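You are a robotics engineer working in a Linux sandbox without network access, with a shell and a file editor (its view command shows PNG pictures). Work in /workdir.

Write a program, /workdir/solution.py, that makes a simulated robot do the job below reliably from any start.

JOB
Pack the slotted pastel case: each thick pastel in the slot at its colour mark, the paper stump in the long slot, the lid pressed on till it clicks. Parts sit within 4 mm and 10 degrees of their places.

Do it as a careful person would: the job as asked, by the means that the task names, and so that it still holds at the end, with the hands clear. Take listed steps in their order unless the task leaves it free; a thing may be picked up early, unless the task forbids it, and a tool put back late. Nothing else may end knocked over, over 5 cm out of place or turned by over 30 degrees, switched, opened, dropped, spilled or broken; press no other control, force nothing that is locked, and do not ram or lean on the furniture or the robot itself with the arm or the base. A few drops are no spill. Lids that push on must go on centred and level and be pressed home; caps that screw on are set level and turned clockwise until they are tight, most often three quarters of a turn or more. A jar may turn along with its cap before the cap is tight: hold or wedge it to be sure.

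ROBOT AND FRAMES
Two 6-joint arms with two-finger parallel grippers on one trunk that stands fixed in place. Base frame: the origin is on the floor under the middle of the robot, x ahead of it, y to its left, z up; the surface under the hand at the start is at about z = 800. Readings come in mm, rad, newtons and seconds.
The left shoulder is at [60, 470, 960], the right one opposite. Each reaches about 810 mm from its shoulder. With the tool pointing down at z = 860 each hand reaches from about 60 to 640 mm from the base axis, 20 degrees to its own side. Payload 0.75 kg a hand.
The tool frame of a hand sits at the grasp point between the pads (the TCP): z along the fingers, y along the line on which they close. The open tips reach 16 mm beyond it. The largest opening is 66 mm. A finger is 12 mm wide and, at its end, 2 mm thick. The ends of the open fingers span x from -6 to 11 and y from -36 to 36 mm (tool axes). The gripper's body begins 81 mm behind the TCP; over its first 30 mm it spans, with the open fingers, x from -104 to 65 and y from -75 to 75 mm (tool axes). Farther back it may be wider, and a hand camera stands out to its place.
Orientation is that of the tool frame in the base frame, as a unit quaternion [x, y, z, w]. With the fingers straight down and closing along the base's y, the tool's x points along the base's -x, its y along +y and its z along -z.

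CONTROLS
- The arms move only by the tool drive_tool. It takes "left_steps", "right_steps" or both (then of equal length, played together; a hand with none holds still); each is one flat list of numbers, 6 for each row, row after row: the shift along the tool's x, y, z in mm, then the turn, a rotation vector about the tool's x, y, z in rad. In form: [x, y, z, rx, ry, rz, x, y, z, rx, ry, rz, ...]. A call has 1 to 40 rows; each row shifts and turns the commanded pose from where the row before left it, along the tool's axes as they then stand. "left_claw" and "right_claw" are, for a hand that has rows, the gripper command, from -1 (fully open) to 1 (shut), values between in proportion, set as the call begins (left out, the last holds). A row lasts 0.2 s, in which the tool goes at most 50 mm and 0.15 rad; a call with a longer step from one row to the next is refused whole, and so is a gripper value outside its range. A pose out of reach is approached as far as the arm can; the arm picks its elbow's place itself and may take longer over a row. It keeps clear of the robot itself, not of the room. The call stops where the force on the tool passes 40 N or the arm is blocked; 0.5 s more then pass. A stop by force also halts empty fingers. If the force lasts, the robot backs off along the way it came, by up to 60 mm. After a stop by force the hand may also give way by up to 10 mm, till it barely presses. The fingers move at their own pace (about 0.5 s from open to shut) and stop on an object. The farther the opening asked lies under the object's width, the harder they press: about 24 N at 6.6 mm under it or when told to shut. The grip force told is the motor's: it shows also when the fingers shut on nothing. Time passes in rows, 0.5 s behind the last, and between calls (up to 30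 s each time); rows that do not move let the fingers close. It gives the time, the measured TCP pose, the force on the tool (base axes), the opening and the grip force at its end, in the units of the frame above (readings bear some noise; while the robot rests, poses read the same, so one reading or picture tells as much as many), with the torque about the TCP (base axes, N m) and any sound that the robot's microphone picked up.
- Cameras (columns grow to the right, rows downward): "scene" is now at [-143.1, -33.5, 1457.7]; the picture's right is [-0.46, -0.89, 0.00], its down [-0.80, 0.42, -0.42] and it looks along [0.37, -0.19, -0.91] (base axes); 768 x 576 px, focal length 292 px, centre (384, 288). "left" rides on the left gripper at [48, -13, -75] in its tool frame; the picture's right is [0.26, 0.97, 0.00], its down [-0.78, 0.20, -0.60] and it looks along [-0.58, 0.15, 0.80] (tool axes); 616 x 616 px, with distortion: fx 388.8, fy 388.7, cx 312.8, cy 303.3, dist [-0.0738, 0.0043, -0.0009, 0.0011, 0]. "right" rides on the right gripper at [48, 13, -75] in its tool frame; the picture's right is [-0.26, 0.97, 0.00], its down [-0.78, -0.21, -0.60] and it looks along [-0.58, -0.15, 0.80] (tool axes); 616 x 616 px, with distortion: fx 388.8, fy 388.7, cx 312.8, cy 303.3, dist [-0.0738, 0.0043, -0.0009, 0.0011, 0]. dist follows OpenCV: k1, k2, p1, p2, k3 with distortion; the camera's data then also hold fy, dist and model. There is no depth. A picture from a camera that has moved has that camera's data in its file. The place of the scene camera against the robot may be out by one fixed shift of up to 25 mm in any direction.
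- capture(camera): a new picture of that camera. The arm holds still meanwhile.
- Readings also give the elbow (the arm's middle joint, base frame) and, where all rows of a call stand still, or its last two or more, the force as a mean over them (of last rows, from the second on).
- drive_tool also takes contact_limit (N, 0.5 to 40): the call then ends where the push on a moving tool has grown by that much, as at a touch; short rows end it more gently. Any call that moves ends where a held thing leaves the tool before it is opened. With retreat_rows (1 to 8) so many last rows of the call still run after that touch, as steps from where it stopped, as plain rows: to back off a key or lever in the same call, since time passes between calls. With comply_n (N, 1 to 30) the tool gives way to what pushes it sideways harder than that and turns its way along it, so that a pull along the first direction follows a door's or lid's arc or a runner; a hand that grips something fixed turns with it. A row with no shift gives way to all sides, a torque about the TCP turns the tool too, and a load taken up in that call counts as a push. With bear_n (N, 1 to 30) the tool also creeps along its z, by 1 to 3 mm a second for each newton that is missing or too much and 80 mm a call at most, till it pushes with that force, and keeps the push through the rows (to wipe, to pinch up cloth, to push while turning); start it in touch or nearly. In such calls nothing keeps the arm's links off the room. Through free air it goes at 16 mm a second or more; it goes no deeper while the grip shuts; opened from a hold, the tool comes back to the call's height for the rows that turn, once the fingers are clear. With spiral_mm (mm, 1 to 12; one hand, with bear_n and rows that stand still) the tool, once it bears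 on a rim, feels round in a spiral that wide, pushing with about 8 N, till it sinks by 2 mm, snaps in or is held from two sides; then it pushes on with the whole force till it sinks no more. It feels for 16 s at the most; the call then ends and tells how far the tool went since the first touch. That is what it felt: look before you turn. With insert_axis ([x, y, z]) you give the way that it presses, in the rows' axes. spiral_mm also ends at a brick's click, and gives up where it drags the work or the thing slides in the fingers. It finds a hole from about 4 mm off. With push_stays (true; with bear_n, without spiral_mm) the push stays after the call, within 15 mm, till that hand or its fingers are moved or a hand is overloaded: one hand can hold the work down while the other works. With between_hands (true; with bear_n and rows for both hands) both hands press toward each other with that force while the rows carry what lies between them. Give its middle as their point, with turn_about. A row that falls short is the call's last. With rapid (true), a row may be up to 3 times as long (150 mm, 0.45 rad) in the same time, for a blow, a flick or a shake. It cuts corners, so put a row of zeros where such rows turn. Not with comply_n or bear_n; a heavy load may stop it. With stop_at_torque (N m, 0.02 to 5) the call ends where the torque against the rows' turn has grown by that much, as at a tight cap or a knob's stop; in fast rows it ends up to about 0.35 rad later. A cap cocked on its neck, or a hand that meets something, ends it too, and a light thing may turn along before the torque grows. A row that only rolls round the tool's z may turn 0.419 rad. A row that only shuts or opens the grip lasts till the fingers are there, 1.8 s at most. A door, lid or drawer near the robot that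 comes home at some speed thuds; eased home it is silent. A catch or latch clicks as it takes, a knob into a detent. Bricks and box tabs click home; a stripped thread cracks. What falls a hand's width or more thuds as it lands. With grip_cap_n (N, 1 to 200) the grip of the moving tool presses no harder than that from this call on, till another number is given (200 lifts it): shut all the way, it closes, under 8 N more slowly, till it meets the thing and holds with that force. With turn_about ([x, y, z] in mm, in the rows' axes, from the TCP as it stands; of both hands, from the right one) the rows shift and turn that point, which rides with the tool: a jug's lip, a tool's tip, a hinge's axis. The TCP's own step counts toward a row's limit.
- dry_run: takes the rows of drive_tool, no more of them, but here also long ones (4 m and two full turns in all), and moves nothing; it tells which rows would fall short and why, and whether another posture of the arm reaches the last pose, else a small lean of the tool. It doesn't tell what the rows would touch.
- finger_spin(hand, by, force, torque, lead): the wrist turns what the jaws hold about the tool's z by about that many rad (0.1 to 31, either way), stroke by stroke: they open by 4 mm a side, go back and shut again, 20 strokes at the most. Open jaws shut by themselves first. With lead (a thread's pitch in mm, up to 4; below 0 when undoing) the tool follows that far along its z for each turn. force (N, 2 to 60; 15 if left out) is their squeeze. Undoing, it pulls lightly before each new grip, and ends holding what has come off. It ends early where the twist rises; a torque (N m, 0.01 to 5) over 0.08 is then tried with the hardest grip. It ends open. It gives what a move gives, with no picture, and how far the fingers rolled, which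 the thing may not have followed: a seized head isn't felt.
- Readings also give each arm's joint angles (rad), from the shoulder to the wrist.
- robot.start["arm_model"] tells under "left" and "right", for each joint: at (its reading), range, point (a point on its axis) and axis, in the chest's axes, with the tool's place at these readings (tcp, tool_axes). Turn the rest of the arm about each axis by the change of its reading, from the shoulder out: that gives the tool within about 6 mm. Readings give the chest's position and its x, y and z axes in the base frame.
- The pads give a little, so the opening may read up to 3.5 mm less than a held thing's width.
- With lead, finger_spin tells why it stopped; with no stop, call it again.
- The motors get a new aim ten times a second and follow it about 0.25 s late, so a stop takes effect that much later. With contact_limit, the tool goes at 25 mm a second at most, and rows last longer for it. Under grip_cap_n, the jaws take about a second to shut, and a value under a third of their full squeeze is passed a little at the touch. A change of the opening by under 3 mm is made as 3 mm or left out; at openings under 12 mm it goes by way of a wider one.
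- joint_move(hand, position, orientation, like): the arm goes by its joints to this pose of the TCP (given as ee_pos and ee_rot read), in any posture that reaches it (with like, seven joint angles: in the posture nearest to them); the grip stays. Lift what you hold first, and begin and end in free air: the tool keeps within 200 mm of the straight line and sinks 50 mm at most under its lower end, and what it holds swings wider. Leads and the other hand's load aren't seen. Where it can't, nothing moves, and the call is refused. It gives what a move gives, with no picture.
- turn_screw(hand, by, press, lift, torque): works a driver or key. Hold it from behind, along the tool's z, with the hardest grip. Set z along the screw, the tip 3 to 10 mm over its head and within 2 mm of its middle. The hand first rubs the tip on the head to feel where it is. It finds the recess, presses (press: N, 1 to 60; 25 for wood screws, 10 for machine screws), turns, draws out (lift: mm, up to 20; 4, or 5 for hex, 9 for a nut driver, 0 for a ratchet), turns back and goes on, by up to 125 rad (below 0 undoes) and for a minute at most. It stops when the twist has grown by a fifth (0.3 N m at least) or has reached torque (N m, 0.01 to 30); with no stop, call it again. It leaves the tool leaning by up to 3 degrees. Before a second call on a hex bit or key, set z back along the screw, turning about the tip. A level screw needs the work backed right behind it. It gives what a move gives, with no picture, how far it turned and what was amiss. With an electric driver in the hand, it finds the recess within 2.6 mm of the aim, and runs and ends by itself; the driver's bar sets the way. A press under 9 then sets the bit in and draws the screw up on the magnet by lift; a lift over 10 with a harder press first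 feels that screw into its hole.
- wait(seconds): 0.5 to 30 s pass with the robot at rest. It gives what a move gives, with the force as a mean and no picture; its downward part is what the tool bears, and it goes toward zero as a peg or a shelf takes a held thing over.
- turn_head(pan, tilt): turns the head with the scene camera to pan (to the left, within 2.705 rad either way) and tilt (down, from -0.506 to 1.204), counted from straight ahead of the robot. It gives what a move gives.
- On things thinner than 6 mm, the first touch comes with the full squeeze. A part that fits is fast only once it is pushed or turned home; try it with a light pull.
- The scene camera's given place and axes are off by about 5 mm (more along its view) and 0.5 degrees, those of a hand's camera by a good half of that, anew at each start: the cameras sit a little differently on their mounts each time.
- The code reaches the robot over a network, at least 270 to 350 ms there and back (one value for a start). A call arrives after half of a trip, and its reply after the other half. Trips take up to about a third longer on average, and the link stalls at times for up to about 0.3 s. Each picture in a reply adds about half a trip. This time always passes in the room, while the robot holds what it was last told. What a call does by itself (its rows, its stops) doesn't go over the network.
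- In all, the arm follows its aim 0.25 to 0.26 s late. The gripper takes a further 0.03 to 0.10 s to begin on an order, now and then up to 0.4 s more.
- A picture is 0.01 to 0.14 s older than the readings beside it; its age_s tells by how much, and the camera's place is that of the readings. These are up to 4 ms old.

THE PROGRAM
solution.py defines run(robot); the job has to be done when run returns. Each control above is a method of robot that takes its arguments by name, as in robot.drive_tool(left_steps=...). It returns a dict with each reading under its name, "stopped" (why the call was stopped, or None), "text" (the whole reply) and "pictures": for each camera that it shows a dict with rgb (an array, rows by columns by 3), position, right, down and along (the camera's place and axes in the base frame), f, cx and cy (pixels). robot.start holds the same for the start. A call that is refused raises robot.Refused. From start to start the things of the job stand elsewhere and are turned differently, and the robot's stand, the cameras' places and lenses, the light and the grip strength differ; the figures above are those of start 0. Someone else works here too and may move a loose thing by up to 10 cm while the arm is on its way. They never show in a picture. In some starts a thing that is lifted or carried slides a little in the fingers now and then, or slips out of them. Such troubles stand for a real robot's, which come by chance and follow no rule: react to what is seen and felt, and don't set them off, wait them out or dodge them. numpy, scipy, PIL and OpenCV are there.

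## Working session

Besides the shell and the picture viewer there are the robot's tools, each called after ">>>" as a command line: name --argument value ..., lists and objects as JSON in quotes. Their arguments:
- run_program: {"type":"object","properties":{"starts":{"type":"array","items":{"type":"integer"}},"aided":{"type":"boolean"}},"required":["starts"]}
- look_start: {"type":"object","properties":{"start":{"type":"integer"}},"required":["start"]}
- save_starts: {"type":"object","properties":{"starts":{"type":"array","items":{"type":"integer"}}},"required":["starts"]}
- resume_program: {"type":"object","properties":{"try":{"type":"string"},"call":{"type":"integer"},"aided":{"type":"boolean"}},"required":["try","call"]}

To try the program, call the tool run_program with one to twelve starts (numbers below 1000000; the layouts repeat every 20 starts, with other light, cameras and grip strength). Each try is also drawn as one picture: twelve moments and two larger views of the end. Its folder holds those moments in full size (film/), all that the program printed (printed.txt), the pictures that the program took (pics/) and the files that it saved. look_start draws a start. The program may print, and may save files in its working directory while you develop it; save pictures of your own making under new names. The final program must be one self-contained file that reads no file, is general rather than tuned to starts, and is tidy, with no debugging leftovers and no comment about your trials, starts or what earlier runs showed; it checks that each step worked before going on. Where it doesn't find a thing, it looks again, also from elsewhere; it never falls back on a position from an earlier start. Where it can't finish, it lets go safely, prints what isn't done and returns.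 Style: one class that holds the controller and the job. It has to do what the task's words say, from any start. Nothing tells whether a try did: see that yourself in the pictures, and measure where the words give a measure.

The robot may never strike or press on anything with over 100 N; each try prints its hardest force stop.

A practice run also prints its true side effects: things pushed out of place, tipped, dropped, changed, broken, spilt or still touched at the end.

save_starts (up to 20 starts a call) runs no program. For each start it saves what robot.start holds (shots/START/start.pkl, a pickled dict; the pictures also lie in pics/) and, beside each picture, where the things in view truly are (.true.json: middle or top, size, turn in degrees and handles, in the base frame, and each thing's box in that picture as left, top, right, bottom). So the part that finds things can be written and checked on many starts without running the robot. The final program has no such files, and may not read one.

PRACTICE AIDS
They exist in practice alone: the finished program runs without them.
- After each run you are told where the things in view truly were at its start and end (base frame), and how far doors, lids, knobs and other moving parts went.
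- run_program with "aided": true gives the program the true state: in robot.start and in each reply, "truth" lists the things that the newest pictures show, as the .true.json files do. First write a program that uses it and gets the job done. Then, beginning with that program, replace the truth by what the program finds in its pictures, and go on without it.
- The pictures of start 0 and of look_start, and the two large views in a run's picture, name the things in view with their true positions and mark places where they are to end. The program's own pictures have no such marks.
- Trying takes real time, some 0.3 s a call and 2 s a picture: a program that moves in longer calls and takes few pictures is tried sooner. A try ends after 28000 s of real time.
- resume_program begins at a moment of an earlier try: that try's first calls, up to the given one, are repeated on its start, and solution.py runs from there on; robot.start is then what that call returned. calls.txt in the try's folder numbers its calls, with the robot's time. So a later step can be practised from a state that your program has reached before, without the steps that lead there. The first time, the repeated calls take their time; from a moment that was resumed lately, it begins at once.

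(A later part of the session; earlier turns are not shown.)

```bash
cd /workdir && cat src/c_*.py
```

```text
# ---------------------------------------------------------------- the controller and the job

class PastelPacker:
    """Drives both arms, keeps track of what the cameras have seen, and packs the case."""

    def __init__(self, robot):
        self.robot = robot
        self.reading = dict(robot.start)
        self.arms = {hand: self.describe_arm(hand) for hand in HANDS}
        self.state = np.zeros(34)
        self.state[STATE["table"]] = TABLE_Z
        self.spread = np.diag(np.square(ARM_SPREAD * 2 + [20, 20, 0.2] * 3 + [2.0]))
        self.rods = []
        self.far_limit = np.inf    # beyond this x stand tall things

    # ------------------------------------------------------------ the arms' geometry

    def describe_arm(self, hand):
        start, model = self.robot.start, self.robot.start["arm_model"][hand]
        chest = pose(np.array(start["chest axes"]).T, start["chest position"])
        tool = chest @ pose(Rotation.from_matrix(np.array(model["tool_axes"]).T).as_matrix(), model["tcp"])
        points = apply(chest, np.array(model["point"])[JOINTS])
        return SimpleNamespace(
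            at=np.array(model["at"])[JOINTS], limits=np.array(model["range"])[JOINTS], points=points, tool=tool,
            axes=unit(np.array(model["axis"])[JOINTS] @ chest[:3, :3].T), wrist=apply(invert(tool), points[4]),
            mount=invert(self.read_pose(hand)) @ camera_pose(start["pictures"][hand]),
            command=self.read_pose(hand), way=np.zeros(6), bias=np.zeros(6), grip=None)

    def read_pose(self, hand):
        return pose(Rotation.from_quat(self.reading[hand + "_ee_rot"]).as_matrix(), self.reading[hand + "_ee_pos"])

    def forward(self, hand, joints, slopes=False):
        """The tool's pose at these joint angles, and its Jacobian if asked for."""
        arm, frame, columns = self.arms[hand], np.eye(4), []
        for point, axis, angle in zip(arm.points, arm.axes, joints - arm.at):
            if slopes:
                columns.append((apply(frame, point), frame[:3, :3] @ axis))
            rotation = turn(axis * angle)
            frame = frame @ pose(rotation, point - rotation @ point)
        frame = frame @ arm.tool
        if not slopes:
            return frame
        points, axes = np.array(columns).transpose(1, 0, 2)
        return frame, np.c_[np.cross(axes, frame[:3, 3] - points), axes].T

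    def inverse(self, hand, goal, joints):
        """Joint angles near the given ones that put the tool at a pose, or as near as they can."""
        joints, scale = np.array(joints, float), np.array([1, 1, 1, 200, 200, 200])
        for _ in range(30):
            frame, slopes = self.forward(hand, joints, slopes=True)
            error, slopes = pose_error(goal, frame) * scale, slopes * scale[:, None]
            if abs(error).max() < 0.02:
                break
            step = np.linalg.solve(slopes.T @ slopes + 20 * np.eye(6), slopes.T @ error)
            joints += step * min(1, 0.4 / abs(step).max())
            joints[2] = max(joints[2], 0.4)
        return joints

    def joints(self, hand, read=None):
        """The motors' angles, worked out from the read pose, which is told more finely than they are."""
        told = np.array(self.reading[hand + "_joint angles"])[JOINTS]
        return self.inverse(hand, self.read_pose(hand) if read is None else read, told)

    def offsets(self, hand):
        return self.state[STATE[hand]][:6]

    def tool(self, hand):
        """Where the tool truly is."""
        return self.forward(hand, self.joints(hand) + self.offsets(hand))

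    def mount(self, hand, errors=None):
        """The camera's true pose in the tool frame."""
        return self.arms[hand].mount @ twist((self.state[STATE[hand]] if errors is None else errors)[6:12])

    def stretch(self, hand, tool):
        arm = self.arms[hand]
        return np.linalg.norm(apply(tool, arm.wrist) - arm.points[1])

    def frame(self, name):
        x, y, yaw = self.state[STATE[name]]
        return pose(turn(yaw * Z), [x, y, self.table])

    @property
    def table(self):
        return self.state[STATE["table"]][0]

    def opening(self, hand):
        return self.reading[hand + "_width"]

    # ------------------------------------------------------------ moving

    def drive(self, hand, commands, opening=None, **options):
        """Send the hand through commanded poses; returns why it was stopped, if it was."""
        arm, chain = self.arms[hand], [self.arms[hand].command]
        for command in commands:
            start, error = chain[-1], pose_error(command, chain[-1])
            count = int(1 + max(np.linalg.norm(error[:3]) / 48, np.linalg.norm(error[3:]) / 0.145))
            chain += [advanced(start, error * (k + 1) / count) for k in range(count)]
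        if opening is not None:
            options[hand + "_claw"] = claw(opening)
        for first in range(0, len(chain) - 1, 40):
            rows = chain[first:first + 41]
            options[hand + "_steps"] = [float(v) for a, b in zip(rows, rows[1:]) for v in untwist(invert(a) @ b)]
            self.reading.update(self.robot.drive_tool(**options))
            arm.command = rows[-1]
            if self.reading["stopped"]:
                arm.command, arm.way = self.read_pose(hand), np.zeros(6)
                return self.reading["stopped"]
        return None

    def route(self, hand, goals, speed):
        """Motor angles, row by row, along straight lines through true poses, easing in and out."""
        joints = self.joints(hand) + self.offsets(hand)
        here, rows = self.forward(hand, joints), [joints]
        for goal in goals:
            error = pose_error(goal, here)
            count = int(np.ceil(max(np.linalg.norm(error[:3]) / speed, np.linalg.norm(error[3:]) / 0.09, 0.1)))
            for part in np.arange(1, count + 1) / count:
                part -= 0.3 * np.sin(2 * np.pi * part) / (2 * np.pi)
                rows.append(self.inverse(hand, advanced(here, part * error), rows[-1]))
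            here = goal
        return np.array(rows) - self.offsets(hand)

    def slack(self, hand):
        """How far each joint's command stands from its reading, apart from the lead against friction."""
        arm, joints = self.arms[hand], self.joints(hand)
        return self.inverse(hand, arm.command, joints) - joints - arm.way * FRICTION

    def move(self, hand, *goals, speed=28.0, **options):
        """Move through true poses, each joint's command leading by its friction.  Tells why it stopped, if it did."""
        arm, rows, slack = self.arms[hand], self.route(hand, goals, speed), self.slack(hand)
        commands, gone = [], 0.0
        for before, row in zip(rows, rows[1:]):
            arm.way = np.clip(arm.way + (row - before) / 0.0012, -1, 1)
            gone = min(1.0, gone + abs(row - before).max() / 0.3)
            commands.append(self.forward(hand, row + slack + gone ** 2 * (arm.bias - slack) + arm.way * FRICTION))
        stopped = self.drive(hand, commands + commands[-1:] * 2, **options)
        if gone > 0.9 and not stopped:
            arm.bias += 0.25 * np.clip(self.slack(hand) - arm.bias, -0.02, 0.02)
        return stopped

    def settle(self, hand, goal, within=0.7, tries=6):
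        """Creep up on a true pose; returns the distance left."""
        for attempt in range(tries + 1):
            error = pose_error(goal, self.tool(hand))
            distance = np.linalg.norm(error[:3] * [1, 1, 0.7])
            if attempt == tries or (distance < within and np.linalg.norm(error[3:]) < 0.02) or self.move(hand, goal):
                return distance

    def set_fingers(self, hand, opening, **options):
        """Open or shut the fingers on the spot, and wait till they are there or have stopped on something."""
        for attempt in range(4):
            before = self.opening(hand)
            self.drive(hand, [self.arms[hand].command] * 2, opening, **options)
            if abs(self.opening(hand) - opening) < 2 or (attempt and abs(self.opening(hand) - before) < 1.5):
                return

    # ------------------------------------------------------------ looking and calibrating

    def look(self, hand, *names):
        """Take a picture with a hand's camera and fit the named things to it."""
        picture = self.robot.capture(camera=hand)["pictures"][hand]
        view = make_view(picture, None, hand)
        view.joints = self.joints(hand, camera_pose(picture) @ invert(self.arms[hand].mount))
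        view.opening, view.fits = self.opening(hand), {}
        self.spread[STATE[hand], STATE[hand]] += np.square(ARM_DRIFT)
        self.hide_hand(view)
        self.place_camera(view)
        view.free, view.near_free = view.clear.copy(), cv2.dilate(view.clear, np.ones((25, 25)))
        self.hide_clutter(view)
        for name in names:
            self.track(view, name)
        return view

    def place_camera(self, view, play=np.zeros(6)):
        view.tool = self.forward(view.hand, view.joints + self.offsets(view.hand)) @ twist(play)
        view.camera = view.tool @ self.mount(view.hand)

    def hide_hand(self, view):
        local = invert(self.mount(view.hand))
        for side in (-1, 1):
            hide(view, apply(local, finger_points(side, view.opening, (0, 20, 40, 60))))
            hide(view, apply(local, carriage_points(side, view.opening)))

    def hide_clutter(self, view):
        """Keep the known rods and the other hand out of the edge fits."""
        local, other = invert(view.camera), OTHER[view.hand]
        shapes = [rod_outline(view.camera[:3, 3], rod.centre[None], rod.axis[None], rod.half)[0].reshape(-1, 3)
                  for rod in self.rods]
        shapes += [apply(self.tool(other), points) for points in
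                   (finger_points(-1, self.opening(other), (0, 70)), finger_points(1, self.opening(other), (0, 70)))]
        for points in shapes:
            if apply(local, points)[:, 2].min() > 20:
                hide(view, apply(local, points), 3)

    def absorb(self, index, value, spread):
        """Take a new estimate of some unknowns into the filter."""
        block = np.ix_(index, index)
        gain = self.spread[:, index] @ np.linalg.inv(self.spread[block])
        self.state += gain @ (value - self.state[index])
        self.spread += gain @ (spread - self.spread[block]) @ gain.T
        self.spread = (self.spread + self.spread.T) / 2

    def fit_thing(self, view, name, place=None, doubt=(0.2, 0.2, 0.001), start=None):
        """Fit a thing to a view, either at its known place or afresh near a given one."""
        index = np.r_[STATE[view.hand], STATE[name], STATE["table"]]
        prior, spread = np.r_[self.state[index], np.zeros(6)], np.diag(np.r_[np.zeros(16), np.square(PLAY)])
        spread[:16, :16] = self.spread[np.ix_(index, index)]
        if place is not None:
            prior[12:15], spread[12:15], spread[:, 12:15] = place, 0, 0
        spread[12:15, 12:15] += np.diag(np.square(doubt))

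        def camera_of(value):
            thing = pose(turn(value[14] * Z), [value[12], value[13], value[15]])
            tool = self.forward(view.hand, view.joints + value[:6]) @ twist(value[16:])
            return invert(thing) @ tool @ self.mount(view.hand, value)

        reaches = (10, 6, 4, 3) if doubt[0] < 1 else (24, 16, 10, 6, 4, 3)
        fit = fit_edges(view, EDGES[name], camera_of, prior, spread, reaches, start)
        fit.index, fit.prior_spread, fit.afresh = index, spread[:16, :16], place is not None
        fit.good = fit.count >= max(20, 0.6 * fit.shown) and fit.share > 0.3 and fit.surprise < 40
        return fit

    def accept(self, view, name, fit):
        if fit.afresh:
            self.spread[STATE[name]], self.spread[:, STATE[name]] = 0, 0
        self.spread[np.ix_(fit.index, fit.index)] = fit.prior_spread
        self.absorb(fit.index, fit.value[:16], fit.spread[:16, :16])
        self.place_camera(view, fit.value[16:])
        view.fits[name] = fit

    def track(self, view, name):
        """Fit a thing where it was, else where a nudge may have left it, else search the view for it."""
        fit = self.fit_thing(view, name)
        if not fit.good and fit.shown >= 25:
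            fit = self.fit_thing(view, name, doubt=(3, 3, 0.025))
            found = None if fit.good else self.search(view, name)
            if found:
                unmoved = self.fit_thing(view, name, start=found.value)
                fit = unmoved if unmoved.good and unmoved.count > 0.9 * found.count else found
        if fit.good:
            self.accept(view, name, fit)

    def search(self, view, name):
        fits = [self.fit_thing(view, name, place[1:], (8, 8, 0.08))
                for place in match_plan(view, name, self.frame(name)[:3, 3], (120, 120))]
        fits = [fit for fit in fits if fit.good and fit.share > 0.6 and fit.corner and fit.count >= 70]
        return max(fits, key=lambda fit: fit.count * fit.share, default=None)

    def fit_fingers(self, view):
        """Find the camera's place on the hand from the outline of the open fingers."""
        index, everywhere = STATE[view.hand], np.ones_like(view.clear)
        prior, spread = self.state[index], self.spread[np.ix_(index, index)]
        starts = [prior + np.r_[np.zeros(6), shift, np.zeros(3)] for shift in product((-4, 0, 4), (-4, 0, 4), (-8, 0, 8))]
        fits = [fit_edges(view, finger_edges, lambda value: self.mount(view.hand, value), prior, spread,
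                          (14, 8, 4, 2), start, everywhere, 0) for start in starts]
        fit = max(fits, key=lambda fit: fit.count)
        if fit.count < 35 or fit.surprise > 25:
            return False
        self.absorb(index, fit.value, fit.spread)
        return True

    def viewpoint(self, hand, target, distance, pitch=-0.35, yaw=0.0, roll=0.0, ahead=-0.22):
        """A tool pose whose camera sees a point above the fingers; it leans outward as the reach demands."""
        arm, mount = self.arms[hand], self.mount(hand)
        outward = unit((target - arm.points[1]) * [1, 1, 0])
        for lean in np.arange(0, 1.2, 0.05):
            axes = turn(lean * np.cross(outward, Z)) @ grip_axes(turn(yaw * Z) @ X, pitch, roll)
            tool = pose(axes, target - axes @ apply(mount, distance * unit(np.array([0, ahead, 1]))))
            if self.stretch(hand, tool) < MAX_STRETCH - 15:
                break
        return tool

    def parking(self, hand):
        return pose(FINGERS_DOWN, [320, 330 * SIDE[hand], self.table + 160])

    def travel(self, hand, goal, height=70.0, **options):
        """Go to a pose by a way that keeps the tool at least so high over the table."""
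        floor, here = self.table + height, self.tool(hand)
        if np.linalg.norm((goal - here)[:2, 3]) < 25:
            return self.move(hand, goal, **options)
        rise, drop = ([shifted(end, (floor - end[2, 3]) * Z)] if end[2, 3] < floor - 5 else [] for end in (here, goal))
        if np.linalg.norm(pose_error(goal, here)[3:]) > 2.2:
            rise.append(pose(FINGERS_DOWN, np.maximum((here + goal)[:3, 3] / 2, [-999, -999, floor])))
        return self.move(hand, *rise, *drop, goal, **options)

    def park(self, hand):
        if np.linalg.norm((self.parking(hand) - self.tool(hand))[:3, 3]) > 20:
            self.travel(hand, self.parking(hand), height=80)

    def overview(self, name):
        """Rough places of a thing from the scene camera."""
        picture = self.robot.capture(camera="scene")["pictures"]["scene"]
        view = make_view(picture, camera_pose(picture))
        middle, half = REACH[name]
        return match_plan(view, name, np.r_[middle, self.table], half)

    def locate(self, hand, name):
        """Find a thing with a hand's camera, from several sides, led by the scene camera."""
        for _, *place in self.overview(name):
            self.state[STATE[name]] = place
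            for distance, pitch, yaw in ((290, -0.3, 0.0), (330, -0.1, 0.3), (270, -0.4, -0.3)):
                self.travel(hand, self.viewpoint(hand, self.frame(name)[:3, 3], distance, pitch, yaw), opening=FULL_OPENING)
                view = self.look(hand)
                fit = self.search(view, name)
                if fit and fit.sides >= 3:
                    return self.accept(view, name, fit)
        raise RuntimeError(f"the {name} was not found")

    def calibrate_camera(self, hand, backdrop):
        """Find the camera's place on the hand, with the fingers in front of something light."""
        for (_, x, y, yaw), shift in product(self.overview(backdrop), ([0, 40], [0, -40], [25, 0], [-25, 0])):
            target = apply(pose(turn(yaw * Z), [x, y, self.table]), [*shift, 10])
            self.travel(hand, self.viewpoint(hand, target, 200, pitch=-0.1, ahead=-0.17), opening=FULL_OPENING)
            if self.fit_fingers(self.look(hand)):
                return
        raise RuntimeError(f"the {hand} fingers were not seen clearly")

    def calibrate_arm(self, hand, name, poses):
        """Learn an arm's errors by looking at a known thing from several sides."""
        for distance, pitch, yaw, roll in poses:
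            middle = self.frame(name)[:3, 3]
            self.travel(hand, self.viewpoint(hand, middle, distance, pitch, yaw * SIDE[hand], roll * SIDE[hand]))
            self.look(hand, name)

    def prepare(self):
        """Find the case, the lid and the board, and calibrate both arms on them."""
        sides = ((230, 0.15, 0.4, 0.0), (220, -0.3, -0.3, -0.3), (200, 0.0, 0.0, -0.7))
        for hand in HANDS:
            self.park(hand)
        self.calibrate_camera("right", "lid")
        self.locate("right", "case")
        self.calibrate_arm("right", "case", sides)
        self.locate("right", "lid")
        self.park("right")
        self.calibrate_camera("left", "board")
        self.locate("left", "board")
        self.calibrate_arm("left", "board", sides[:2])
        self.calibrate_arm("left", "case", ((240, -0.1, -0.3, -0.3), (200, 0.0, 0.0, -0.7)))
        self.far_limit = self.frame("board")[0, 3] + 240
```

```bash
cd /workdir && cat src/d_*.py src/y_dev.py src/z_aided.py src/z_lid.py
```

```text
    # ------------------------------------------------------------ planning grips

    def slot(self, name):
        """The middle and axis of a rod that lies in its slot."""
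        case, place = self.frame("case"), [LONG_SLOT_X, 0.0, SEAT_Z]
        for row, marks in MARKS.items():
            if name in marks:
                place = [SLOT_X[marks.index(name)], row * SLOT_Y, SEAT_Z]
        return apply(case, place), case[:3, 1]

    def heights(self, points, but=None, margin=1.2):
        """How high the known things, save one rod, stand under some points."""
        def within(local, half, middle=0.0):
            return (abs(local[:, 0] - middle) < half[0] + margin) & (abs(local[:, 1]) < half[1] + margin)

        board, case, lid = (apply(invert(self.frame(name)), points) for name in ("board", "case", "lid"))
        inner = within(case, np.subtract(CASE_INNER, 2 * margin))
        levels = [RIB_Z * within(board, BOARD_HALF), SHOULDER_Z * within(case, CASE_HALF),
                  LIP_Z * (within(case, np.subtract(CASE_HALF, 3)) & ~inner),
                  LABEL_Z * within(case, (np.ptp(LABEL_X) / 2, LABEL_HALF), np.mean(LABEL_X)),
                  LID_Z * within(lid, CASE_HALF), HANDLE_Z * within(lid, HANDLE_HALF)]
        for rod in self.rods:
            if rod is not but:
                local = (points - rod.centre) @ frame_along(unit(rod.axis * [1, 1, 0]))
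                bulge = np.sqrt(np.maximum((RADIUS + margin) ** 2 - local[:, 1] ** 2, 0))
                levels.append((rod.centre[2] - self.table + local[:, 0] * rod.axis[2] + bulge) * within(local, (rod.half, RADIUS)))
        return self.table + np.max(levels, 0)

    def clearance(self, tool, opening, but):
        """How far the fingers stay above everything while they close from an opening on a rod."""
        points = apply(tool, np.vstack([finger_points(side, width, (0, 3, 6, 10, 15, 22, 32))
                                        for side in (-1, 1) for width in (opening, 2 * RADIUS)]))
        return (points[:, 2] - self.heights(points, but)).min()

    def stance(self, hand, rod, grip, centre, axis, openings, most_lift):
        """The best way to have a gripped rod at a place: the tool's pose, raised clear of what lies about."""
        best = None
        for sign, roll in product((1, -1), (0, -0.13, 0.13, -0.26, 0.26, -0.39, 0.39)):
            tool = tool_for(grip, centre, sign * axis, roll)
            yaw, body = heading(sign * axis), apply(tool, BODY)
            stretch = max(self.stretch(hand, tool), self.stretch(hand, shifted(tool, 30 * Z)))
            if abs(yaw) > 1.9 or stretch > MAX_STRETCH or body[:, 2].min() < self.table + 40:
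                continue
            strain = ((roll / 0.2) ** 2 + (yaw / 1.6) ** 4 + (max(stretch - 560, 0) / 25) ** 2
                      + (max(body[:, 0].max() - self.far_limit, 0) / 10) ** 2)
            for opening in openings:
                if best and strain + (openings[0] - opening) / 3 > best.cost:
                    break
                lift = max(0.0, 0.6 - self.clearance(tool, opening, rod))
                cost = strain + (openings[0] - opening) / 3 + lift / 2 + 8 * max(lift - most_lift, 0)
                if best is None or cost < best.cost:
                    best = SimpleNamespace(cost=cost, tool=shifted(tool, lift * Z), opening=opening, lift=lift)
        return best

    def picking(self, hand, rod, grip):
        return self.stance(hand, rod, grip, rod.centre, rod.axis, (30, 26, 22), GRIP_DEPTH - 1.5)

    def placing(self, hand, rod, grip):
        centre, axis = self.slot(rod.name)
        return self.stance(hand, rod, grip, centre + Z, axis, (23,), 6.0)

    def plan(self, rod):
        """Which hand takes a rod and which lays it down, and with what grips."""
        offset = PASS_OFFSET if rod.half == PASTEL_HALF else 1.5 * PASS_OFFSET
        picks, places = [], []
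        for hand, shift, pitch in product(HANDS, (0, -offset, offset), np.radians((0, -15, 10, 20, 28, 35, 41))):
            strain, grip = (pitch / 0.4) ** 2 * (1 if pitch > 0 else 4), make_grip(shift, pitch)
            for options, way in ((picks, self.picking(hand, rod, grip)),
                                 (places, self.placing(hand, rod, make_grip(shift, pitch, GRIP_DEPTH - 2)))):
                if way:
                    options.append(SimpleNamespace(hand=hand, grip=grip, shift=shift, pitch=pitch, cost=way.cost + strain))

        def cost(pick, place):
            if pick.hand == place.hand:
                same = (pick.shift, pick.pitch) == (place.shift, place.pitch)
                return pick.cost + place.cost + abs(pick.shift) / 10 if same else np.inf
            apart = pick.shift * place.shift < 0 and (pick.pitch - place.pitch) * pick.shift <= 0
            return pick.cost + place.cost + 2.5 if apart else np.inf

        best = min(product(picks, places), key=lambda pair: cost(*pair), default=None)
        if best is None or cost(*best) == np.inf:
            raise RuntimeError(f"the {rod.name} pastel or its slot is out of reach")
        return best

    # ------------------------------------------------------------ handling the rods

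    def holding(self, hand):
        return 10 < self.opening(hand) < 21

    def note_grip(self, hand, rod):
        """Remember how a rod sits in the shut fingers, which have centred it."""
        local = invert(self.tool(hand))
        axis = local[:3, :3] @ rod.axis
        self.arms[hand].grip = SimpleNamespace(centre=apply(local, rod.centre) * [1, 0, 1],
                                               axis=unit(axis * [1, 0, 1]) * -np.sign(axis[0]))

    def close_on(self, hand, rod, tool):
        self.move(hand, tool, speed=10)
        self.settle(hand, tool)
        self.set_fingers(hand, 0, grip_cap_n=GRIP_FORCE)
        if not self.holding(hand):
            raise Setback(f"the {hand} hand missed the {rod.name} rod")
        self.note_grip(hand, rod)

    def let_go(self, hand, opening):
        self.set_fingers(hand, opening)
        self.arms[hand].grip = None
        self.move(hand, backed(self.tool(hand), HOVER + 5), speed=12)

    def carry(self, hand, rod, goal):
        self.travel(hand, goal, height=CARRY_HEIGHT, speed=22)
        self.follow(hand, rod)

    def follow(self, hand, rod):
        """Check that a hand still has its rod, and note where that is now."""
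        tool, grip = self.tool(hand), self.arms[hand].grip
        rod.centre, rod.axis = apply(tool, grip.centre), tool[:3, :3] @ grip.axis
        if not self.holding(hand):
            raise Setback(f"the {rod.name} rod slipped out of the {hand} hand")

    def pick(self, hand, rod, grip):
        self.park(OTHER[hand])
        for _ in range(4):
            way = self.picking(hand, rod, grip)
            self.travel(hand, backed(way.tool, HOVER), height=CARRY_HEIGHT, opening=way.opening + 6)
            if self.aim_at(hand, rod) < 6:
                break
        way = self.picking(hand, rod, grip)
        self.move(hand, backed(way.tool, 22), opening=way.opening, speed=12)
        self.close_on(hand, rod, way.tool)
        self.move(hand, shifted(way.tool, HOVER * Z), speed=12)
        self.follow(hand, rod)
        self.measure_grip(hand, rod)

    def meeting(self, grips):
        """Where a rod is to change hands, each leaning to its own side with its wrist well bent."""
        best = None
        for aside, yaw, dip in sorted(product((0, -1, 1), (0, -1, 1), (0, 1, 2)), key=np.linalg.norm):
            cost = np.linalg.norm((aside, yaw, dip))
            if best and cost > best.cost:
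                break
            spot, axis = np.array([PASS_X, 70.0 * aside, 0.0]), turn(0.3 * yaw * Z) @ turn(0.25 * dip * Y) @ X
            tools = {hand: tool_for(grip, spot, axis, -SIDE[hand] * PASS_ROLL) for hand, grip in grips.items()}
            rise = self.table + max(PASS_HEIGHT, *(45 - apply(tool, BODY)[:, 2].min() for tool in tools.values()))
            for hand, tool in tools.items():
                rows = self.route(hand, [shifted(tool, rise * Z)], 200)
                cost += (max(0.65 - rows[:, 4].min(), 0) / 0.1) ** 2 + (max(abs(rows[:, 3]).max() - 1.8, 0) / 0.2) ** 2
            if best is None or cost < best.cost:
                best = SimpleNamespace(cost=cost, spot=spot + rise * Z, axis=axis)
        return best.spot, best.axis

    def pass_over(self, giver, rod, grip):
        """Hand a rod to the other hand, low over the table."""
        taker = OTHER[giver]
        spot, axis = self.meeting({giver: self.arms[giver].grip, taker: grip})
        self.carry(giver, rod, tool_for(self.arms[giver].grip, spot, axis, -SIDE[giver] * PASS_ROLL))
        self.measure_grip(giver, rod, "case")

        def goal():
            return tool_for(grip, rod.centre, rod.axis * np.sign(rod.axis[0]), -SIDE[taker] * PASS_ROLL)

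        self.travel(taker, backed(goal(), HOVER + 10), opening=46)
        self.aim_at(taker, rod)
        self.move(taker, backed(goal(), 20), opening=34, speed=12)
        self.aim_at(taker, rod)
        self.close_on(taker, rod, goal())
        self.let_go(giver, 30)
        self.park(giver)

    def place(self, hand, rod):
        self.park(OTHER[hand])
        for _ in range(4):
            hover = shifted(self.placing(hand, rod, self.arms[hand].grip).tool, 25 * Z)
            self.carry(hand, rod, hover)
            self.measure_grip(hand, rod, "case")
            way = self.placing(hand, rod, self.arms[hand].grip)
            if np.linalg.norm((way.tool - hover)[:2, 3]) < 8:
                break
        self.move(hand, shifted(way.tool, 12 * Z), speed=10)
        self.settle(hand, shifted(way.tool, 12 * Z), within=1.2)
        self.move(hand, way.tool, speed=6)
        self.settle(hand, way.tool)
        self.follow(hand, rod)
        self.let_go(hand, way.opening)
        rod.centre, rod.axis = self.slot(rod.name)
        self.check_seat(hand, rod)

    def transfer(self, rod):
        pick, place = self.plan(rod)
        self.pick(pick.hand, rod, pick.grip)
        if place.hand != pick.hand:
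            self.pass_over(pick.hand, rod, make_grip(place.shift, place.pitch, PASS_DEPTH))
        self.place(place.hand, rod)

# ======== development only
import pickle, time, traceback
np.set_printoptions(suppress=True, linewidth=200, precision=1)
class Dev(PastelPacker):
    def __init__(s, robot):
        s.log=[]; s.nofit=[]; s.tag=None; s.settles=[]; s.npic=0; s.ncall=0; s.truth={}; s.t0=time.process_time()
        cap=robot.capture; drv=robot.drive_tool
        class R:
            start=robot.start; Refused=robot.Refused
            def capture(_, camera):
                r=cap(camera=camera); s.npic+=1; s.note_truth(r); return r
            def drive_tool(_, **k):
                r=drv(**k); s.note_truth(r); s.ncall+=1
                extra={a:b for a,b in r.items() if not a.startswith(('left','right','chest','head')) and a not in('text','clock','stopped','truth','pictures')}
                if r['stopped'] or extra: print('   !!',r['clock'],r['stopped'],extra)
                return r
            def __getattr__(_, n): return getattr(robot,n)
        s.note_truth(robot.start)
        super().__init__(R())
    def note_truth(s,r):
        for t in r.get('truth',[]): s.truth[t['name']]=t
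    def tr(s,n): return [t for k,t in s.truth.items() if {'case':'slotted','lid':'lid'}.get(n,n) in k][0]
    def look(s,hand,*names):
        v=super().look(hand,*names); v.n=s.npic
        s.log.append(dict(n=s.npic,hand=hand,camera=v.camera,tool=v.tool,joints=v.joints,opening=v.opening,state=s.state.copy(),spread=s.spread.copy(),truth=dict(s.truth),clock=s.reading['clock'],names=names,fits=list(v.fits),grips={h:s.arms[h].grip and dict(vars(s.arms[h].grip)) for h in HANDS},rods=[{k:v for k,v in vars(r).items() if k!='views'} for r in s.rods],tag=s.tag,tools={h:s.tool(h) for h in HANDS}))
        if set(names[:1])-set(v.fits): s.nofit.append(s.npic)
        return v
    def accept(s,view,name,fit):
        old=s.state[STATE[name]].copy(); super().accept(view,name,fit)
        if fit.afresh and s.far_limit<1e9: print('  afresh',name,view.hand,'pic',s.npic,(s.state[STATE[name]]-old)*[1,1,57.3],fit.count,fit.shown,round(fit.share,2))
    def settle(s,hand,goal,**k):
        c=s.ncall; e0=pose_error(goal,s.tool(hand))[:3]; d=super().settle(hand,goal,**k); s.settles.append((hand,s.ncall-c,e0,pose_error(goal,s.tool(hand))[:3],k)); return d
    def save(s): pickle.dump((s.log,{k:v for k,v in s.robot.start.items() if k!='pictures'},s.settles),open('log.pkl','wb')); print('cpu',round(time.process_time()-s.t0),'pics',s.npic,'nofit',len(s.nofit))
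VERBOSE=False
def true_rod(p,name,ref):
    t=p.tr('thick '+name if name!=STUMP else 'thick paper'); b=p.tr(ref)
    est=p.frame(ref); yaw=np.radians(b['yaw'])
    if np.cos(yaw-p.state[STATE[ref]][2])<0: yaw+=np.pi
    M=est@invert(pose(turn(yaw*Z),[*b['centre'][:2],800])); a=np.radians(t['yaw'])
    return apply(M,t['centre']),M[:3,:3]@[np.cos(a),np.sin(a),0]
class Aided(Dev):
    def aim_at(s,hand,rod):
        if s.arms[OTHER[hand]].grip: s.tag=('pass',rod.name); s.look(hand,'case'); return 0
        s.tag=('aim',rod.name); s.look(hand,'board'); c,a=true_rod(s,rod.name,'board'); d=np.linalg.norm(c-rod.centre); rod.centre,rod.axis=c,a
        if d>4: print('moved',rod.name,round(d))
        return d
    def measure_grip(s,hand,rod,*names):
        s.tag=('grip',rod.name); s.look(hand,*names)
    def check_seat(s,hand,rod):
        s.tag=('seat',rod.name); s.look(hand,'case'); c,a=true_rod(s,rod.name,'case'); t=s.tr('thick '+rod.name if rod.name!=STUMP else 'thick paper')
        e=apply(invert(s.frame('case')),c)-apply(invert(s.frame('case')),rod.centre)
        if abs(e).max()>2.5: print(rod.name,e)
def run(robot):
    p=Aided(robot)
    try:
        p.prepare()
        p.tag=('survey',)
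        for dx,dy in((-75,-110),(25,-110),(110,-110),(110,70),(25,70),(-75,70)):
            p.travel('left',p.viewpoint('left',p.frame('board')[:3,3]+[dx,dy,10],250,-.1,ahead=-.35),opening=66); p.look('left','board','case')
        for n in MARKS[1]+MARKS[-1]+(STUMP,):
            c,a=true_rod(p,n,'board'); p.rods.append(SimpleNamespace(name=n,centre=c,axis=a,half=STUMP_HALF if n==STUMP else PASTEL_HALF))
        for rod in p.rods:
            try: p.transfer(rod)
            except (Setback,RuntimeError) as e:
                print(e,p.npic,p.opening('left'),p.opening('right'))
                for h in HANDS:
                    p.let_go(h,30); p.park(h)
        p.park('left'); p.tag=('inspect',)
        for dx,dy in((-20,-70),(50,-70),(50,70),(-20,70)):
            p.travel('right',p.viewpoint('right',p.frame('case')[:3,3]+[dx,dy,10],200,-.1,ahead=-.35),opening=66); p.look('right','case')
    except Exception: print(traceback.format_exc()[-400:])
    p.save()
class L(Dev):
    def rel(s):
        a,b=s.tr('lid'),s.tr('case'); M=invert(pose(turn(np.radians(b['yaw'])*Z),[*b['centre'][:2],800]))
        return apply(M,a['centre']),round((a['yaw']-b['yaw']+90)%180-90,1),b['centre'],b['yaw']
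def run(robot):
    p=L(robot); s=p; hand='right'
    try:
        p.prepare(); p.park('left')
        def spot(name,z):
            f=s.frame(name); return apply(f,[0,0,z]),f[:3,0]*np.sign(f[1,0])
        for pitch in np.radians((0,10,20,28,35)):
            grip=make_grip(0,pitch,7)
            if all(s.stretch(hand,tool_for(grip,*spot(n,z)))<MAX_STRETCH-8 for n,z in(('lid',32),('case',44),('case',90))): break
        print('pitch',pitch,s.tr('lid'),s.tr('case'))
        s.tag=('lid','case'); s.travel(hand,backed(tool_for(grip,*spot('case',44)),110),opening=66); s.look(hand,'case')
        s.tag=('lid','aim'); s.travel(hand,backed(tool_for(grip,*spot('lid',32)),110),opening=66); s.look(hand,'lid')
        s.travel(hand,backed(tool_for(grip,*spot('lid',32)),35)); s.look(hand,'lid')
        t=tool_for(grip,*spot('lid',32)); s.move(hand,t,speed=10,opening=30); s.settle(hand,t); s.set_fingers(hand,0,grip_cap_n=200); print('w',s.opening(hand))
        s.move(hand,shifted(t,50*Z),speed=10); s.tag=('lid','held'); s.look(hand); print(s.tr('lid'),pose_error(shifted(t,50*Z),s.tool(hand)))
        s.move(hand,tool_for(grip,*spot('case',75)),speed=20); s.settle(hand,tool_for(grip,*spot('case',75))); s.look(hand); 
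        c,a=spot('case',20); s.travel('left',s.viewpoint('left',c+70*a,270,-.1,0,-.75,ahead=-.3),opening=66); s.look('left'); print(s.rel())
        for z in (57,50,46,44):
            t=tool_for(grip,*spot('case',z)); s.move(hand,t,speed=4)
            if z==57: s.settle(hand,t)
            txt=s.reading['text']; s.look('left'); print(z,pose_error(s.tool(hand),t)*[1,1,1,57,57,57],s.reading['right_wrist_force'],s.rel(),[l for l in txt.split('\n') if 'ound' in l or 'lick' in l])
        for z in (40,35,30,25):
            t=tool_for(grip,*spot('case',44)); s.drive(hand,[shifted(s.arms[hand].command,-1.5*k*Z) for k in (1,2,3,3,3)])
            txt=s.reading['text']; s.look('left'); print(z,pose_error(s.tool(hand),t)*[1,1,1,57,57,57],s.reading['right_wrist_force'],s.rel(),[l for l in txt.split('\n') if 'ound' in l or 'lick' in l])
            if 'lick' in txt: print(txt); break
        s.move(hand,shifted(s.tool(hand),0*Z)); s.let_go(hand,40); s.look('left'); print(s.rel())
    except Exception: traceback.print_exc(file=__import__('sys').stdout)
    p.save()
```

```bash
cd /workdir && cat rp.py t13.py t17.py t19.py t21.py t15.py t16.py t9.py; ls runs runs/009*/ | head -60; cat mont.py zoom.py
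```

```text
import pickle,json,glob,os,sys,cv2,numpy as np
import solution as S
from solution import *
from mont import mont
def loadpic(f):
    d=json.load(open(f[:-4]+'.json')); d=d.get('camera',d) if isinstance(d.get('camera'),dict) else d
    d['rgb']=cv2.imread(f)[...,::-1].copy(); return d
class Run:
    def __init__(s,name):
        s.dir=name if os.path.isdir(name) else sorted(glob.glob(f'runs/{name}*'))[-1]
        s.log,st=pickle.load(open(s.dir+'/log.pkl','rb'))[:2]
        st['pictures']={c:loadpic(f) for c in('left','right','scene') for f in glob.glob(f'{s.dir}/pics/000_{c}.png')}
        s.files=[f for f in sorted(glob.glob(s.dir+'/pics/*.png'),key=lambda f:int(os.path.basename(f).split('_')[0])) if not os.path.basename(f).startswith('000')]
        s.p=PastelPacker(SimpleNamespace(start=st)); s.e={e['n']:e for e in s.log}
    def file(s,n): return s.files[n-1]
    def view(s,n,before=False):
        e=s.e[n]; p=s.p
        src=e
        if before:
            i=s.log.index(e) if False else [k for k,x in enumerate(s.log) if x is e][0]
            src=s.log[i-1] if i else None
        if src: p.state,p.spread=src['state'].copy(),src['spread'].copy()
        v=make_view(loadpic(s.file(n)),None,e['hand']); v.joints=e['joints']; v.opening=e['opening']; v.fits={}; v.n=n
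        p.hide_hand(v); p.place_camera(v); v.free=v.clear.copy(); v.near_free=cv2.dilate(v.clear,np.ones((25,25)))
        if not before: v.camera,v.tool=e['camera'],e['tool']
        return v
def canvas(v,k=1):
    im=v.picture['rgb'][...,::-1].copy()
    return cv2.resize(im,None,fx=k,fy=k,interpolation=cv2.INTER_CUBIC) if k!=1 else im
def dots(im,px,col=(0,255,0),k=1):
    for q in px: cv2.circle(im,tuple(np.round((np.clip(q,-999,9999)+.5)*k-.5).astype(int).tolist()),1,col,-1)
def draw_model(im,v,frame,edges,col=(0,255,0),k=1):
    cam=invert(frame)@v.camera
    dots(im,project(v.picture,apply(invert(cam),edges(cam[:3,3]).points)),col,k)
def truth_of(e,name):
    key={'case':'slotted','lid':'lid','stump':'thick paper','board':'board'}.get(name,'thick '+name)
    l=[t for k,t in e['truth'].items() if key in k]; return l[0] if l else None
def link(e,ref):
    b=truth_of(e,ref); x,y,yw=e['state'][STATE[ref]]; yaw=np.radians(b['yaw'])
    if np.cos(yaw-yw)<0: yaw+=np.pi
    return pose(turn(yw*Z),[x,y,e['state'][33]])@invert(pose(turn(yaw*Z),[*b['centre'][:2],800]))
def true_rod2(e,name,ref):
    M=link(e,ref); t=truth_of(e,name); a=np.radians(t['yaw'])
    return apply(M,t['centre']),M[:3,:3]@[np.cos(a),np.sin(a),0]
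NAMES=MARKS[1]+MARKS[-1]+(STUMP,)
def half_of(n): return STUMP_HALF if n==STUMP else PASTEL_HALF
def draw_rod(im,v,cam,c,a,half,col=(0,255,0),k=1):
    P,_=rod_outline(cam[:3,3],c[None],a[None],half); dots(im,project(v.picture,apply(invert(cam),P.reshape(-1,3))),col,k)
np.set_printoptions(precision=1,suppress=True,linewidth=200)
class Replay(PastelPacker):
    """Runs the filter again over the pictures of a try."""
    def __init__(s,name,last=999):
        s.r=r=Run(name); s.k=0; s.last=last; s.out=[]
        def capture(camera):
            s.k+=1; return {'pictures':{camera:loadpic(r.file(s.k))}}
        super().__init__(SimpleNamespace(start=r.p.robot.start,capture=capture))
    def travel(s,*a,**k): pass
    def park(s,*a): pass
    def joints(s,hand,read=None): return s.r.e[s.k]['joints']
    def opening(s,hand): e=s.r.e[s.k]; return e['opening'] if hand==e['hand'] else 16
    def tool(s,hand): return s.r.e[s.k]['tools'][hand]
    def look(s,hand,*names):
        assert s.r.e[s.k+1]['hand']==hand
        s.rods=[SimpleNamespace(**x) for x in s.r.e[s.k+1]['rods']]
        before=s.state.copy(); v=super().look(hand,*names); e=v.e=s.r.e[s.k]; v.n=s.k
        v.state=s.state.copy(); v.before=before
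        v.jump={}
        for n in v.fits:
            def tip(st,tool): x,y,yaw=st[STATE[n]]; return turn(yaw*Z)@apply(invert(pose(turn(yaw*Z),[x,y,st[33]])),apply(tool,TIP))
            v.jump[n]=tip(s.state,v.tool)-tip(before,s.forward(hand,v.joints+before[STATE[hand]][:6]))
        s.out.append(v if e['tag'] in(('survey',),('inspect',)) else SimpleNamespace(**{k:x for k,x in vars(v).items() if k not in('rgb','channels','tones','clear','free','near_free','picture')})); return v
    def play(s,stop=None):
        done=set()
        for e in s.r.log:
            if e['n']>s.last: break
            s.k=e['n']-1; h=e['hand']
            if e['tag'] or e['names']: s.look(h,*e['names'])
            elif h not in done:
                if s.fit_fingers(s.look(h)): done.add(h)
            else:
                name='board' if h=='left' else 'lid' if abs(e['state'][30])>1 else 'case'
                if name in done: continue
                s.state[STATE[name]]=e['state'][STATE[name]]; v=s.look(h); fit=s.search(v,name)
                if fit and fit.sides>=3: s.accept(v,name,fit); done.add(name)
        if len(done)<5: print('not found',done)
        return s
from rp import *
RUNS=('007_start25','007_start32','007_start36','009_start42','009_start45','009_start50','009_start55','009_start56','009_start57')
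def rodcol(v,c,a,half):
    up=unit(np.cross(np.cross(a,v.camera[:3,3]-c),a)); sd=np.cross(a,up)
    P=np.array([c+x*a+RADIUS*(np.cos(t)*up+np.sin(t)*sd) for x in np.linspace(-15,15,9) for t in(-.5,0,.5)])
    px=project(v.picture,apply(invert(v.camera),P))[None]
    if sample(v.free,px).mean()<.99: return None
    return np.median(sample(v.rgb,px)[0],0)
def boardcol(v,f,c):
    g=np.array([[x,y,6] for x in np.arange(-135,136,3.) for y in np.arange(-70,71,3.)]); P=apply(f,g); d=np.linalg.norm((P-c)[:,:2],axis=1)
    px=project(v.picture,apply(invert(v.camera),P))[None]; ok=sample(v.free,px)[0]>.99
    if ok.sum()<50: return None
    i=np.argsort(np.where(ok,d,1e9))[:min(400,ok.sum())]; col=sample(v.rgb,px)[0][i]; l=col.mean(1)
    return np.median(col[l>=np.percentile(l,50)],0)
if __name__=='__main__':
  rows=[];D={}
  for name in RUNS:
    r=Run(name); es=[e for e in r.log if e['tag']==('survey',)]; vs=[r.view(e['n']) for e in es]; e=es[-1]; row=[]
    for n in NAMES:
        c,a=true_rod2(e,n,'board'); cs=[(rodcol(v,c,a,half_of(n)),boardcol(v,r.p.frame('board'),c)) for v in vs]; cs=[x for x in cs if x[0] is not None and x[1] is not None]
        D[name,n]=cs; t=np.zeros((48,24*6,3),np.uint8)
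        for k,(x,b) in enumerate(cs): t[:36,24*k:24*k+24]=x[::-1]; t[36:46,24*k:24*k+24]=b[::-1]
        row.append(t)
    rows.append(np.hstack(row))
  cv2.imwrite('/tmp/m.png',np.vstack(rows)); pickle.dump(D,open('/tmp/D.pkl','wb'))
  np.set_printoptions(precision=2)
  for n in NAMES:
    A=np.array([np.median([tones(x)-tones(b) for x,b in D[r,n]],0) for r in RUNS if D[r,n]]); B=np.array([np.median([tones(x) for x,b in D[r,n]],0) for r in RUNS if D[r,n]])
    print(n.ljust(7),'rel',A.mean(0),A.std(0),'abs',B.mean(0),B.std(0))
from rp import *
from t13 import RUNS
import time
def one(name):
    r=Run(name); es=[e for e in r.log if e['tag']==('survey',)]; vs=[r.view(e['n']) for e in es]; e=es[-1]; p=r.p
    sights=[(v,v.camera) for v in vs]; b=p.frame('board'); T={n:true_rod2(e,n,'board') for n in NAMES}; out=[]; t=time.time()
    for half,step,count in((PASTEL_HALF,3,45),(STUMP_HALF,4,6)):
        g=np.array([[x,y,0.] for x in np.arange(-230,196,step) for y in np.arange(-165,166,step)]); g[:,2]=np.where((abs(g[:,0])<140)&(abs(g[:,1])<75),14,8)
        for k,(c,a) in enumerate(scan_rods(sights,half,apply(b,g),count)):
            f=fit_rod(sights,half,c,a,(3,2,1.5,.1 if half<30 else .04,.04),150)
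            tn=[n for n in NAMES if half_of(n)==half and np.linalg.norm((T[n][0]-f.centre)[:2])<4 and abs(T[n][1]@f.axis)>.98]
            sf=[s for s in(rod_tone(v,f) for v in vs) if s is not None]
            out.append(dict(run=name,k=k,half=half,true=tn[0] if tn else None,marks=f.marks,seen=f.seen,c=apply(invert(b),f.centre),err=(f.centre-T[tn[0]][0])@frame_along(f.axis) if tn else None,col=np.mean(sf,0) if sf else None,axis=f.axis,centre=f.centre))
    print(name,round(time.time()-t),'missing',set(NAMES)-{o['true'] for o in out},'last rank',max(min(o['k'] for o in out if o['true']==n) for n in NAMES if any(o['true']==n for o in out)))
    return out
if __name__=='__main__':
    from multiprocessing import Pool
    cv2.setNumThreads(1)
    pickle.dump(sum(Pool(2).map(one,RUNS),[]),open('/tmp/C.pkl','wb'))
from rp import *
np.set_printoptions(precision=2)
C=pickle.load(open('/tmp/C.pkl','rb'))
q=lambda o: likeness(o['marks'])
for run in sorted({o['run'] for o in C}):
    L=[o for o in C if o['run']==run]; best={}
    for o in L:
        if o['true'] and (o['true'] not in best or q(o)>q(best[o['true']])): best[o['true']]=o
    tr=list(best.values())
    def overlaps(o): return any(abs((o['centre']-t['centre'])@frame_along(t['axis']))[0]<t['half']+10 and abs((o['centre']-t['centre'])@frame_along(t['axis']))[1]<12 for t in tr)
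    print(run,'true',[f"{o['true']}:{q(o):.2f}" for o in sorted(tr,key=q)[:4]],'false',[f"{q(o):.2f}@{o['c'][0]:.0f},{o['c'][1]:.0f}{'S' if o['half']>30 else ''}" for o in sorted([o for o in L if not o['true'] and not overlaps(o) and o['c'][0]<190],key=q)[::-1][:4]])
E=np.array([o['err'] for o in C if o['true']]); print(E.std(0),abs(E).max(0))
from rp import *
ims=[]
for name in ('009_start55','009_start56'):
  r=Run(name)
  for e in r.log:
    if e['tag']==('aim','stump') or (e['tag']==('survey',) and e is [x for x in r.log if x['tag']==('survey',)][4]) or e['tag']==('seat','stump'):
        v=r.view(e['n']); c,a=true_rod2(e,'stump','board' if e['tag'][0]!='seat' else 'case'); q=project(v.picture,apply(invert(v.camera),c)); k=3 if e['tag'][0]=='survey' else 1.7
        im=canvas(v,k); draw_rod(im,v,v.camera,c,a,STUMP_HALF,k=k); ims.append(cv2.getRectSubPix(im,(320,760),tuple(map(float,q*k-[0,40]))))
mont(ims,'/tmp/m.png',6)
from rp import *
from t13 import RUNS
def rodpix(v,c,a,half):
    up=unit(np.cross(np.cross(a,v.camera[:3,3]-c),a)); sd=np.cross(a,up)
    P=np.array([c+x*a+RADIUS*(np.sqrt(1-t*t)*up+t*sd) for x in np.linspace(-17,17,12) for t in np.linspace(-.8,.8,9)])
    px=project(v.picture,apply(invert(v.camera),P))[None]
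    if sample(v.free,px).mean()<.99: return None
    return sample(v.rgb,px)[0]
def boardpix(v,f,c,rods):
    g=np.array([[x,y,6] for x in np.arange(-135,136,2.5) for y in np.arange(-70,71,2.5)]); P=apply(f,g); d=np.linalg.norm((P-c)[:,:2],axis=1)
    w=SimpleNamespace(picture=v.picture,clear=v.free.copy())
    for cc,a,h in rods: hide(w,apply(invert(v.camera),rod_outline(v.camera[:3,3],cc[None],a[None],h)[0].reshape(-1,3)),2)
    px=project(v.picture,apply(invert(v.camera),P))[None]; ok=sample(w.clear,px)[0]>.99
    if ok.sum()<50: return None
    i=np.argsort(np.where(ok,d,1e9))[:min(300,ok.sum())]; return sample(v.rgb,px)[0][i]
D={}
for name in RUNS:
    r=Run(name); es=[e for e in r.log if e['tag']==('survey',)]; vs=[r.view(e['n']) for e in es]; e=es[-1]
    rods=[]
    for n in NAMES:
        f=fit_rod([(v,v.camera) for v in vs],half_of(n),*true_rod2(e,n,'board'),(1,1,1,.02,.02),150); rods.append((f.centre,f.axis,f.half))
    for n,(c,a,h) in zip(NAMES,rods):
        cs=[(rodpix(v,c,a,h),boardpix(v,r.p.frame('board'),c,rods)) for v in vs]; D[name,n]=[x for x in cs if x[0] is not None and x[1] is not None]
pickle.dump(D,open('/tmp/D.pkl','wb'))
from rp import *
from t13 import RUNS
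np.set_printoptions(precision=2)
D=pickle.load(open('/tmp/D.pkl','rb'))
def part(x,lo,hi):
    t=tones(x); i=np.argsort(t[:,0]); return t[i[int(lo*len(i)):int(hi*len(i))]].mean(0)
for lab,f in (('mean',lambda x,b:part(x,0,1)-part(b,0,1)),('mean/bright',lambda x,b:part(x,0,1)-part(b,.4,1)),('dark/mean',lambda x,b:part(x,0,.5)-part(b,0,1))):
    print(lab); F=np.array([[np.mean([f(*c) for c in D[r,n]],0) for n in NAMES] for r in RUNS])
    for k in (0,1,6,8,7): print('  ',NAMES[k],F[:,k].mean(0),F[:,k].std(0))
    for a,b in((0,6),(1,6),(0,1)): d=F[:,a]-F[:,b]; print('  ',NAMES[a],'-',NAMES[b],d[:,0],d[:,2])
from rp import *
import sys
np.set_printoptions(precision=1,suppress=True,linewidth=200)
ims=[]
for a in sys.argv[1:]:
  name,ns=a.split(':'); r=Run(name)
  for n in map(int,ns.split(',')):
    v=r.view(n); p=r.p; im=canvas(v); e=r.e[n]
    draw_model(im,v,p.frame('case'),case_edges); draw_model(im,v,p.frame('board'),board_edges,(0,0,255))
    rod=[x for x in e['rods'] if e['tag'] and len(e['tag'])>1 and x['name']==e['tag'][1]]
    if rod:
        x=rod[0]; dots(im,project(v.picture,apply(invert(v.camera),x['centre']+np.linspace(-1,1,9)[:,None]*x['half']*x['axis'])),(255,255,0))
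    cv2.putText(im,f"{n} {e['tag']} {e['fits']} w{e['opening']}",(3,14),0,.55,(0,255,255)); ims.append(im[:480])
    print(n,e['joints'].round(2).tolist(),apply(v.tool,TIP),np.degrees(turn_vector(v.tool[:3,:3]@FINGERS_DOWN)),p.state[33])
mont(ims,'/tmp/m.png',4,scale=0.8)
runs:
002_start0
003_start12
003_start8
004_start0
004_start16
004_start8
005_start0
005_start16
006_start8
007_start25
007_start32
007_start36
008_start8
009_start42
009_start45
009_start50
009_start55
009_start56
009_start57

runs/009_start42/:
calls.txt
film
film.png
log.pkl
pics
printed.txt
solution.py

runs/009_start45/:
calls.txt
film
film.png
log.pkl
pics
printed.txt
solution.py

runs/009_start50/:
calls.txt
film
film.png
log.pkl
pics
printed.txt
solution.py

runs/009_start55/:
calls.txt
film
film.png
log.pkl
pics
printed.txt
solution.py

runs/009_start56/:
calls.txt
film
import sys,cv2,numpy as np
def mont(files,out,cols=3,crop=None,scale=1.0):
    ims=[]
    for f in files:
        im=cv2.imread(f) if isinstance(f,str) else f
        if crop: im=im[crop[1]:crop[3],crop[0]:crop[2]]
        if scale!=1: im=cv2.resize(im,None,fx=scale,fy=scale,interpolation=cv2.INTER_AREA if scale<1 else cv2.INTER_CUBIC)
        im=im.copy()
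        if isinstance(f,str): cv2.putText(im,f.split('/')[-1][:-4],(3,12),0,0.45,(0,255,255),1)
        ims.append(im)
    h=max(i.shape[0] for i in ims);w=max(i.shape[1] for i in ims)
    ims=[np.pad(i,((0,h-i.shape[0]),(0,w-i.shape[1]),(0,0))) for i in ims]
    while len(ims)%cols: ims.append(np.zeros_like(ims[0]))
    cv2.imwrite(out,np.vstack([np.hstack(ims[i:i+cols]) for i in range(0,len(ims),cols)]))
if __name__=='__main__':
    mont(sys.argv[3:],sys.argv[1],int(sys.argv[2]))
import sys,cv2,numpy as np
def zoom(f,x0,y0,x1,y1,k,step=10,gain=1.0):
    im=cv2.imread(f) if isinstance(f,str) else f
    z=cv2.resize(im[y0:y1,x0:x1],None,fx=k,fy=k,interpolation=cv2.INTER_CUBIC)
    if gain!=1: z=np.clip(255*(z/255.)**(1/gain),0,255).astype(np.uint8)
    for x in range(-(-x0//step)*step,x1,step):
        X=int((x-x0+.5)*k); cv2.line(z,(X,0),(X,6),(0,255,255)); 
        if x%(2*step)==0: cv2.putText(z,str(x),(X-10,17),0,.35,(0,255,255))
    for y in range(-(-y0//step)*step,y1,step):
        Y=int((y-y0+.5)*k); cv2.line(z,(0,Y),(6,Y),(0,255,255)); 
        if y%(2*step)==0: cv2.putText(z,str(y),(8,Y+3),0,.35,(0,255,255))
    return z
```

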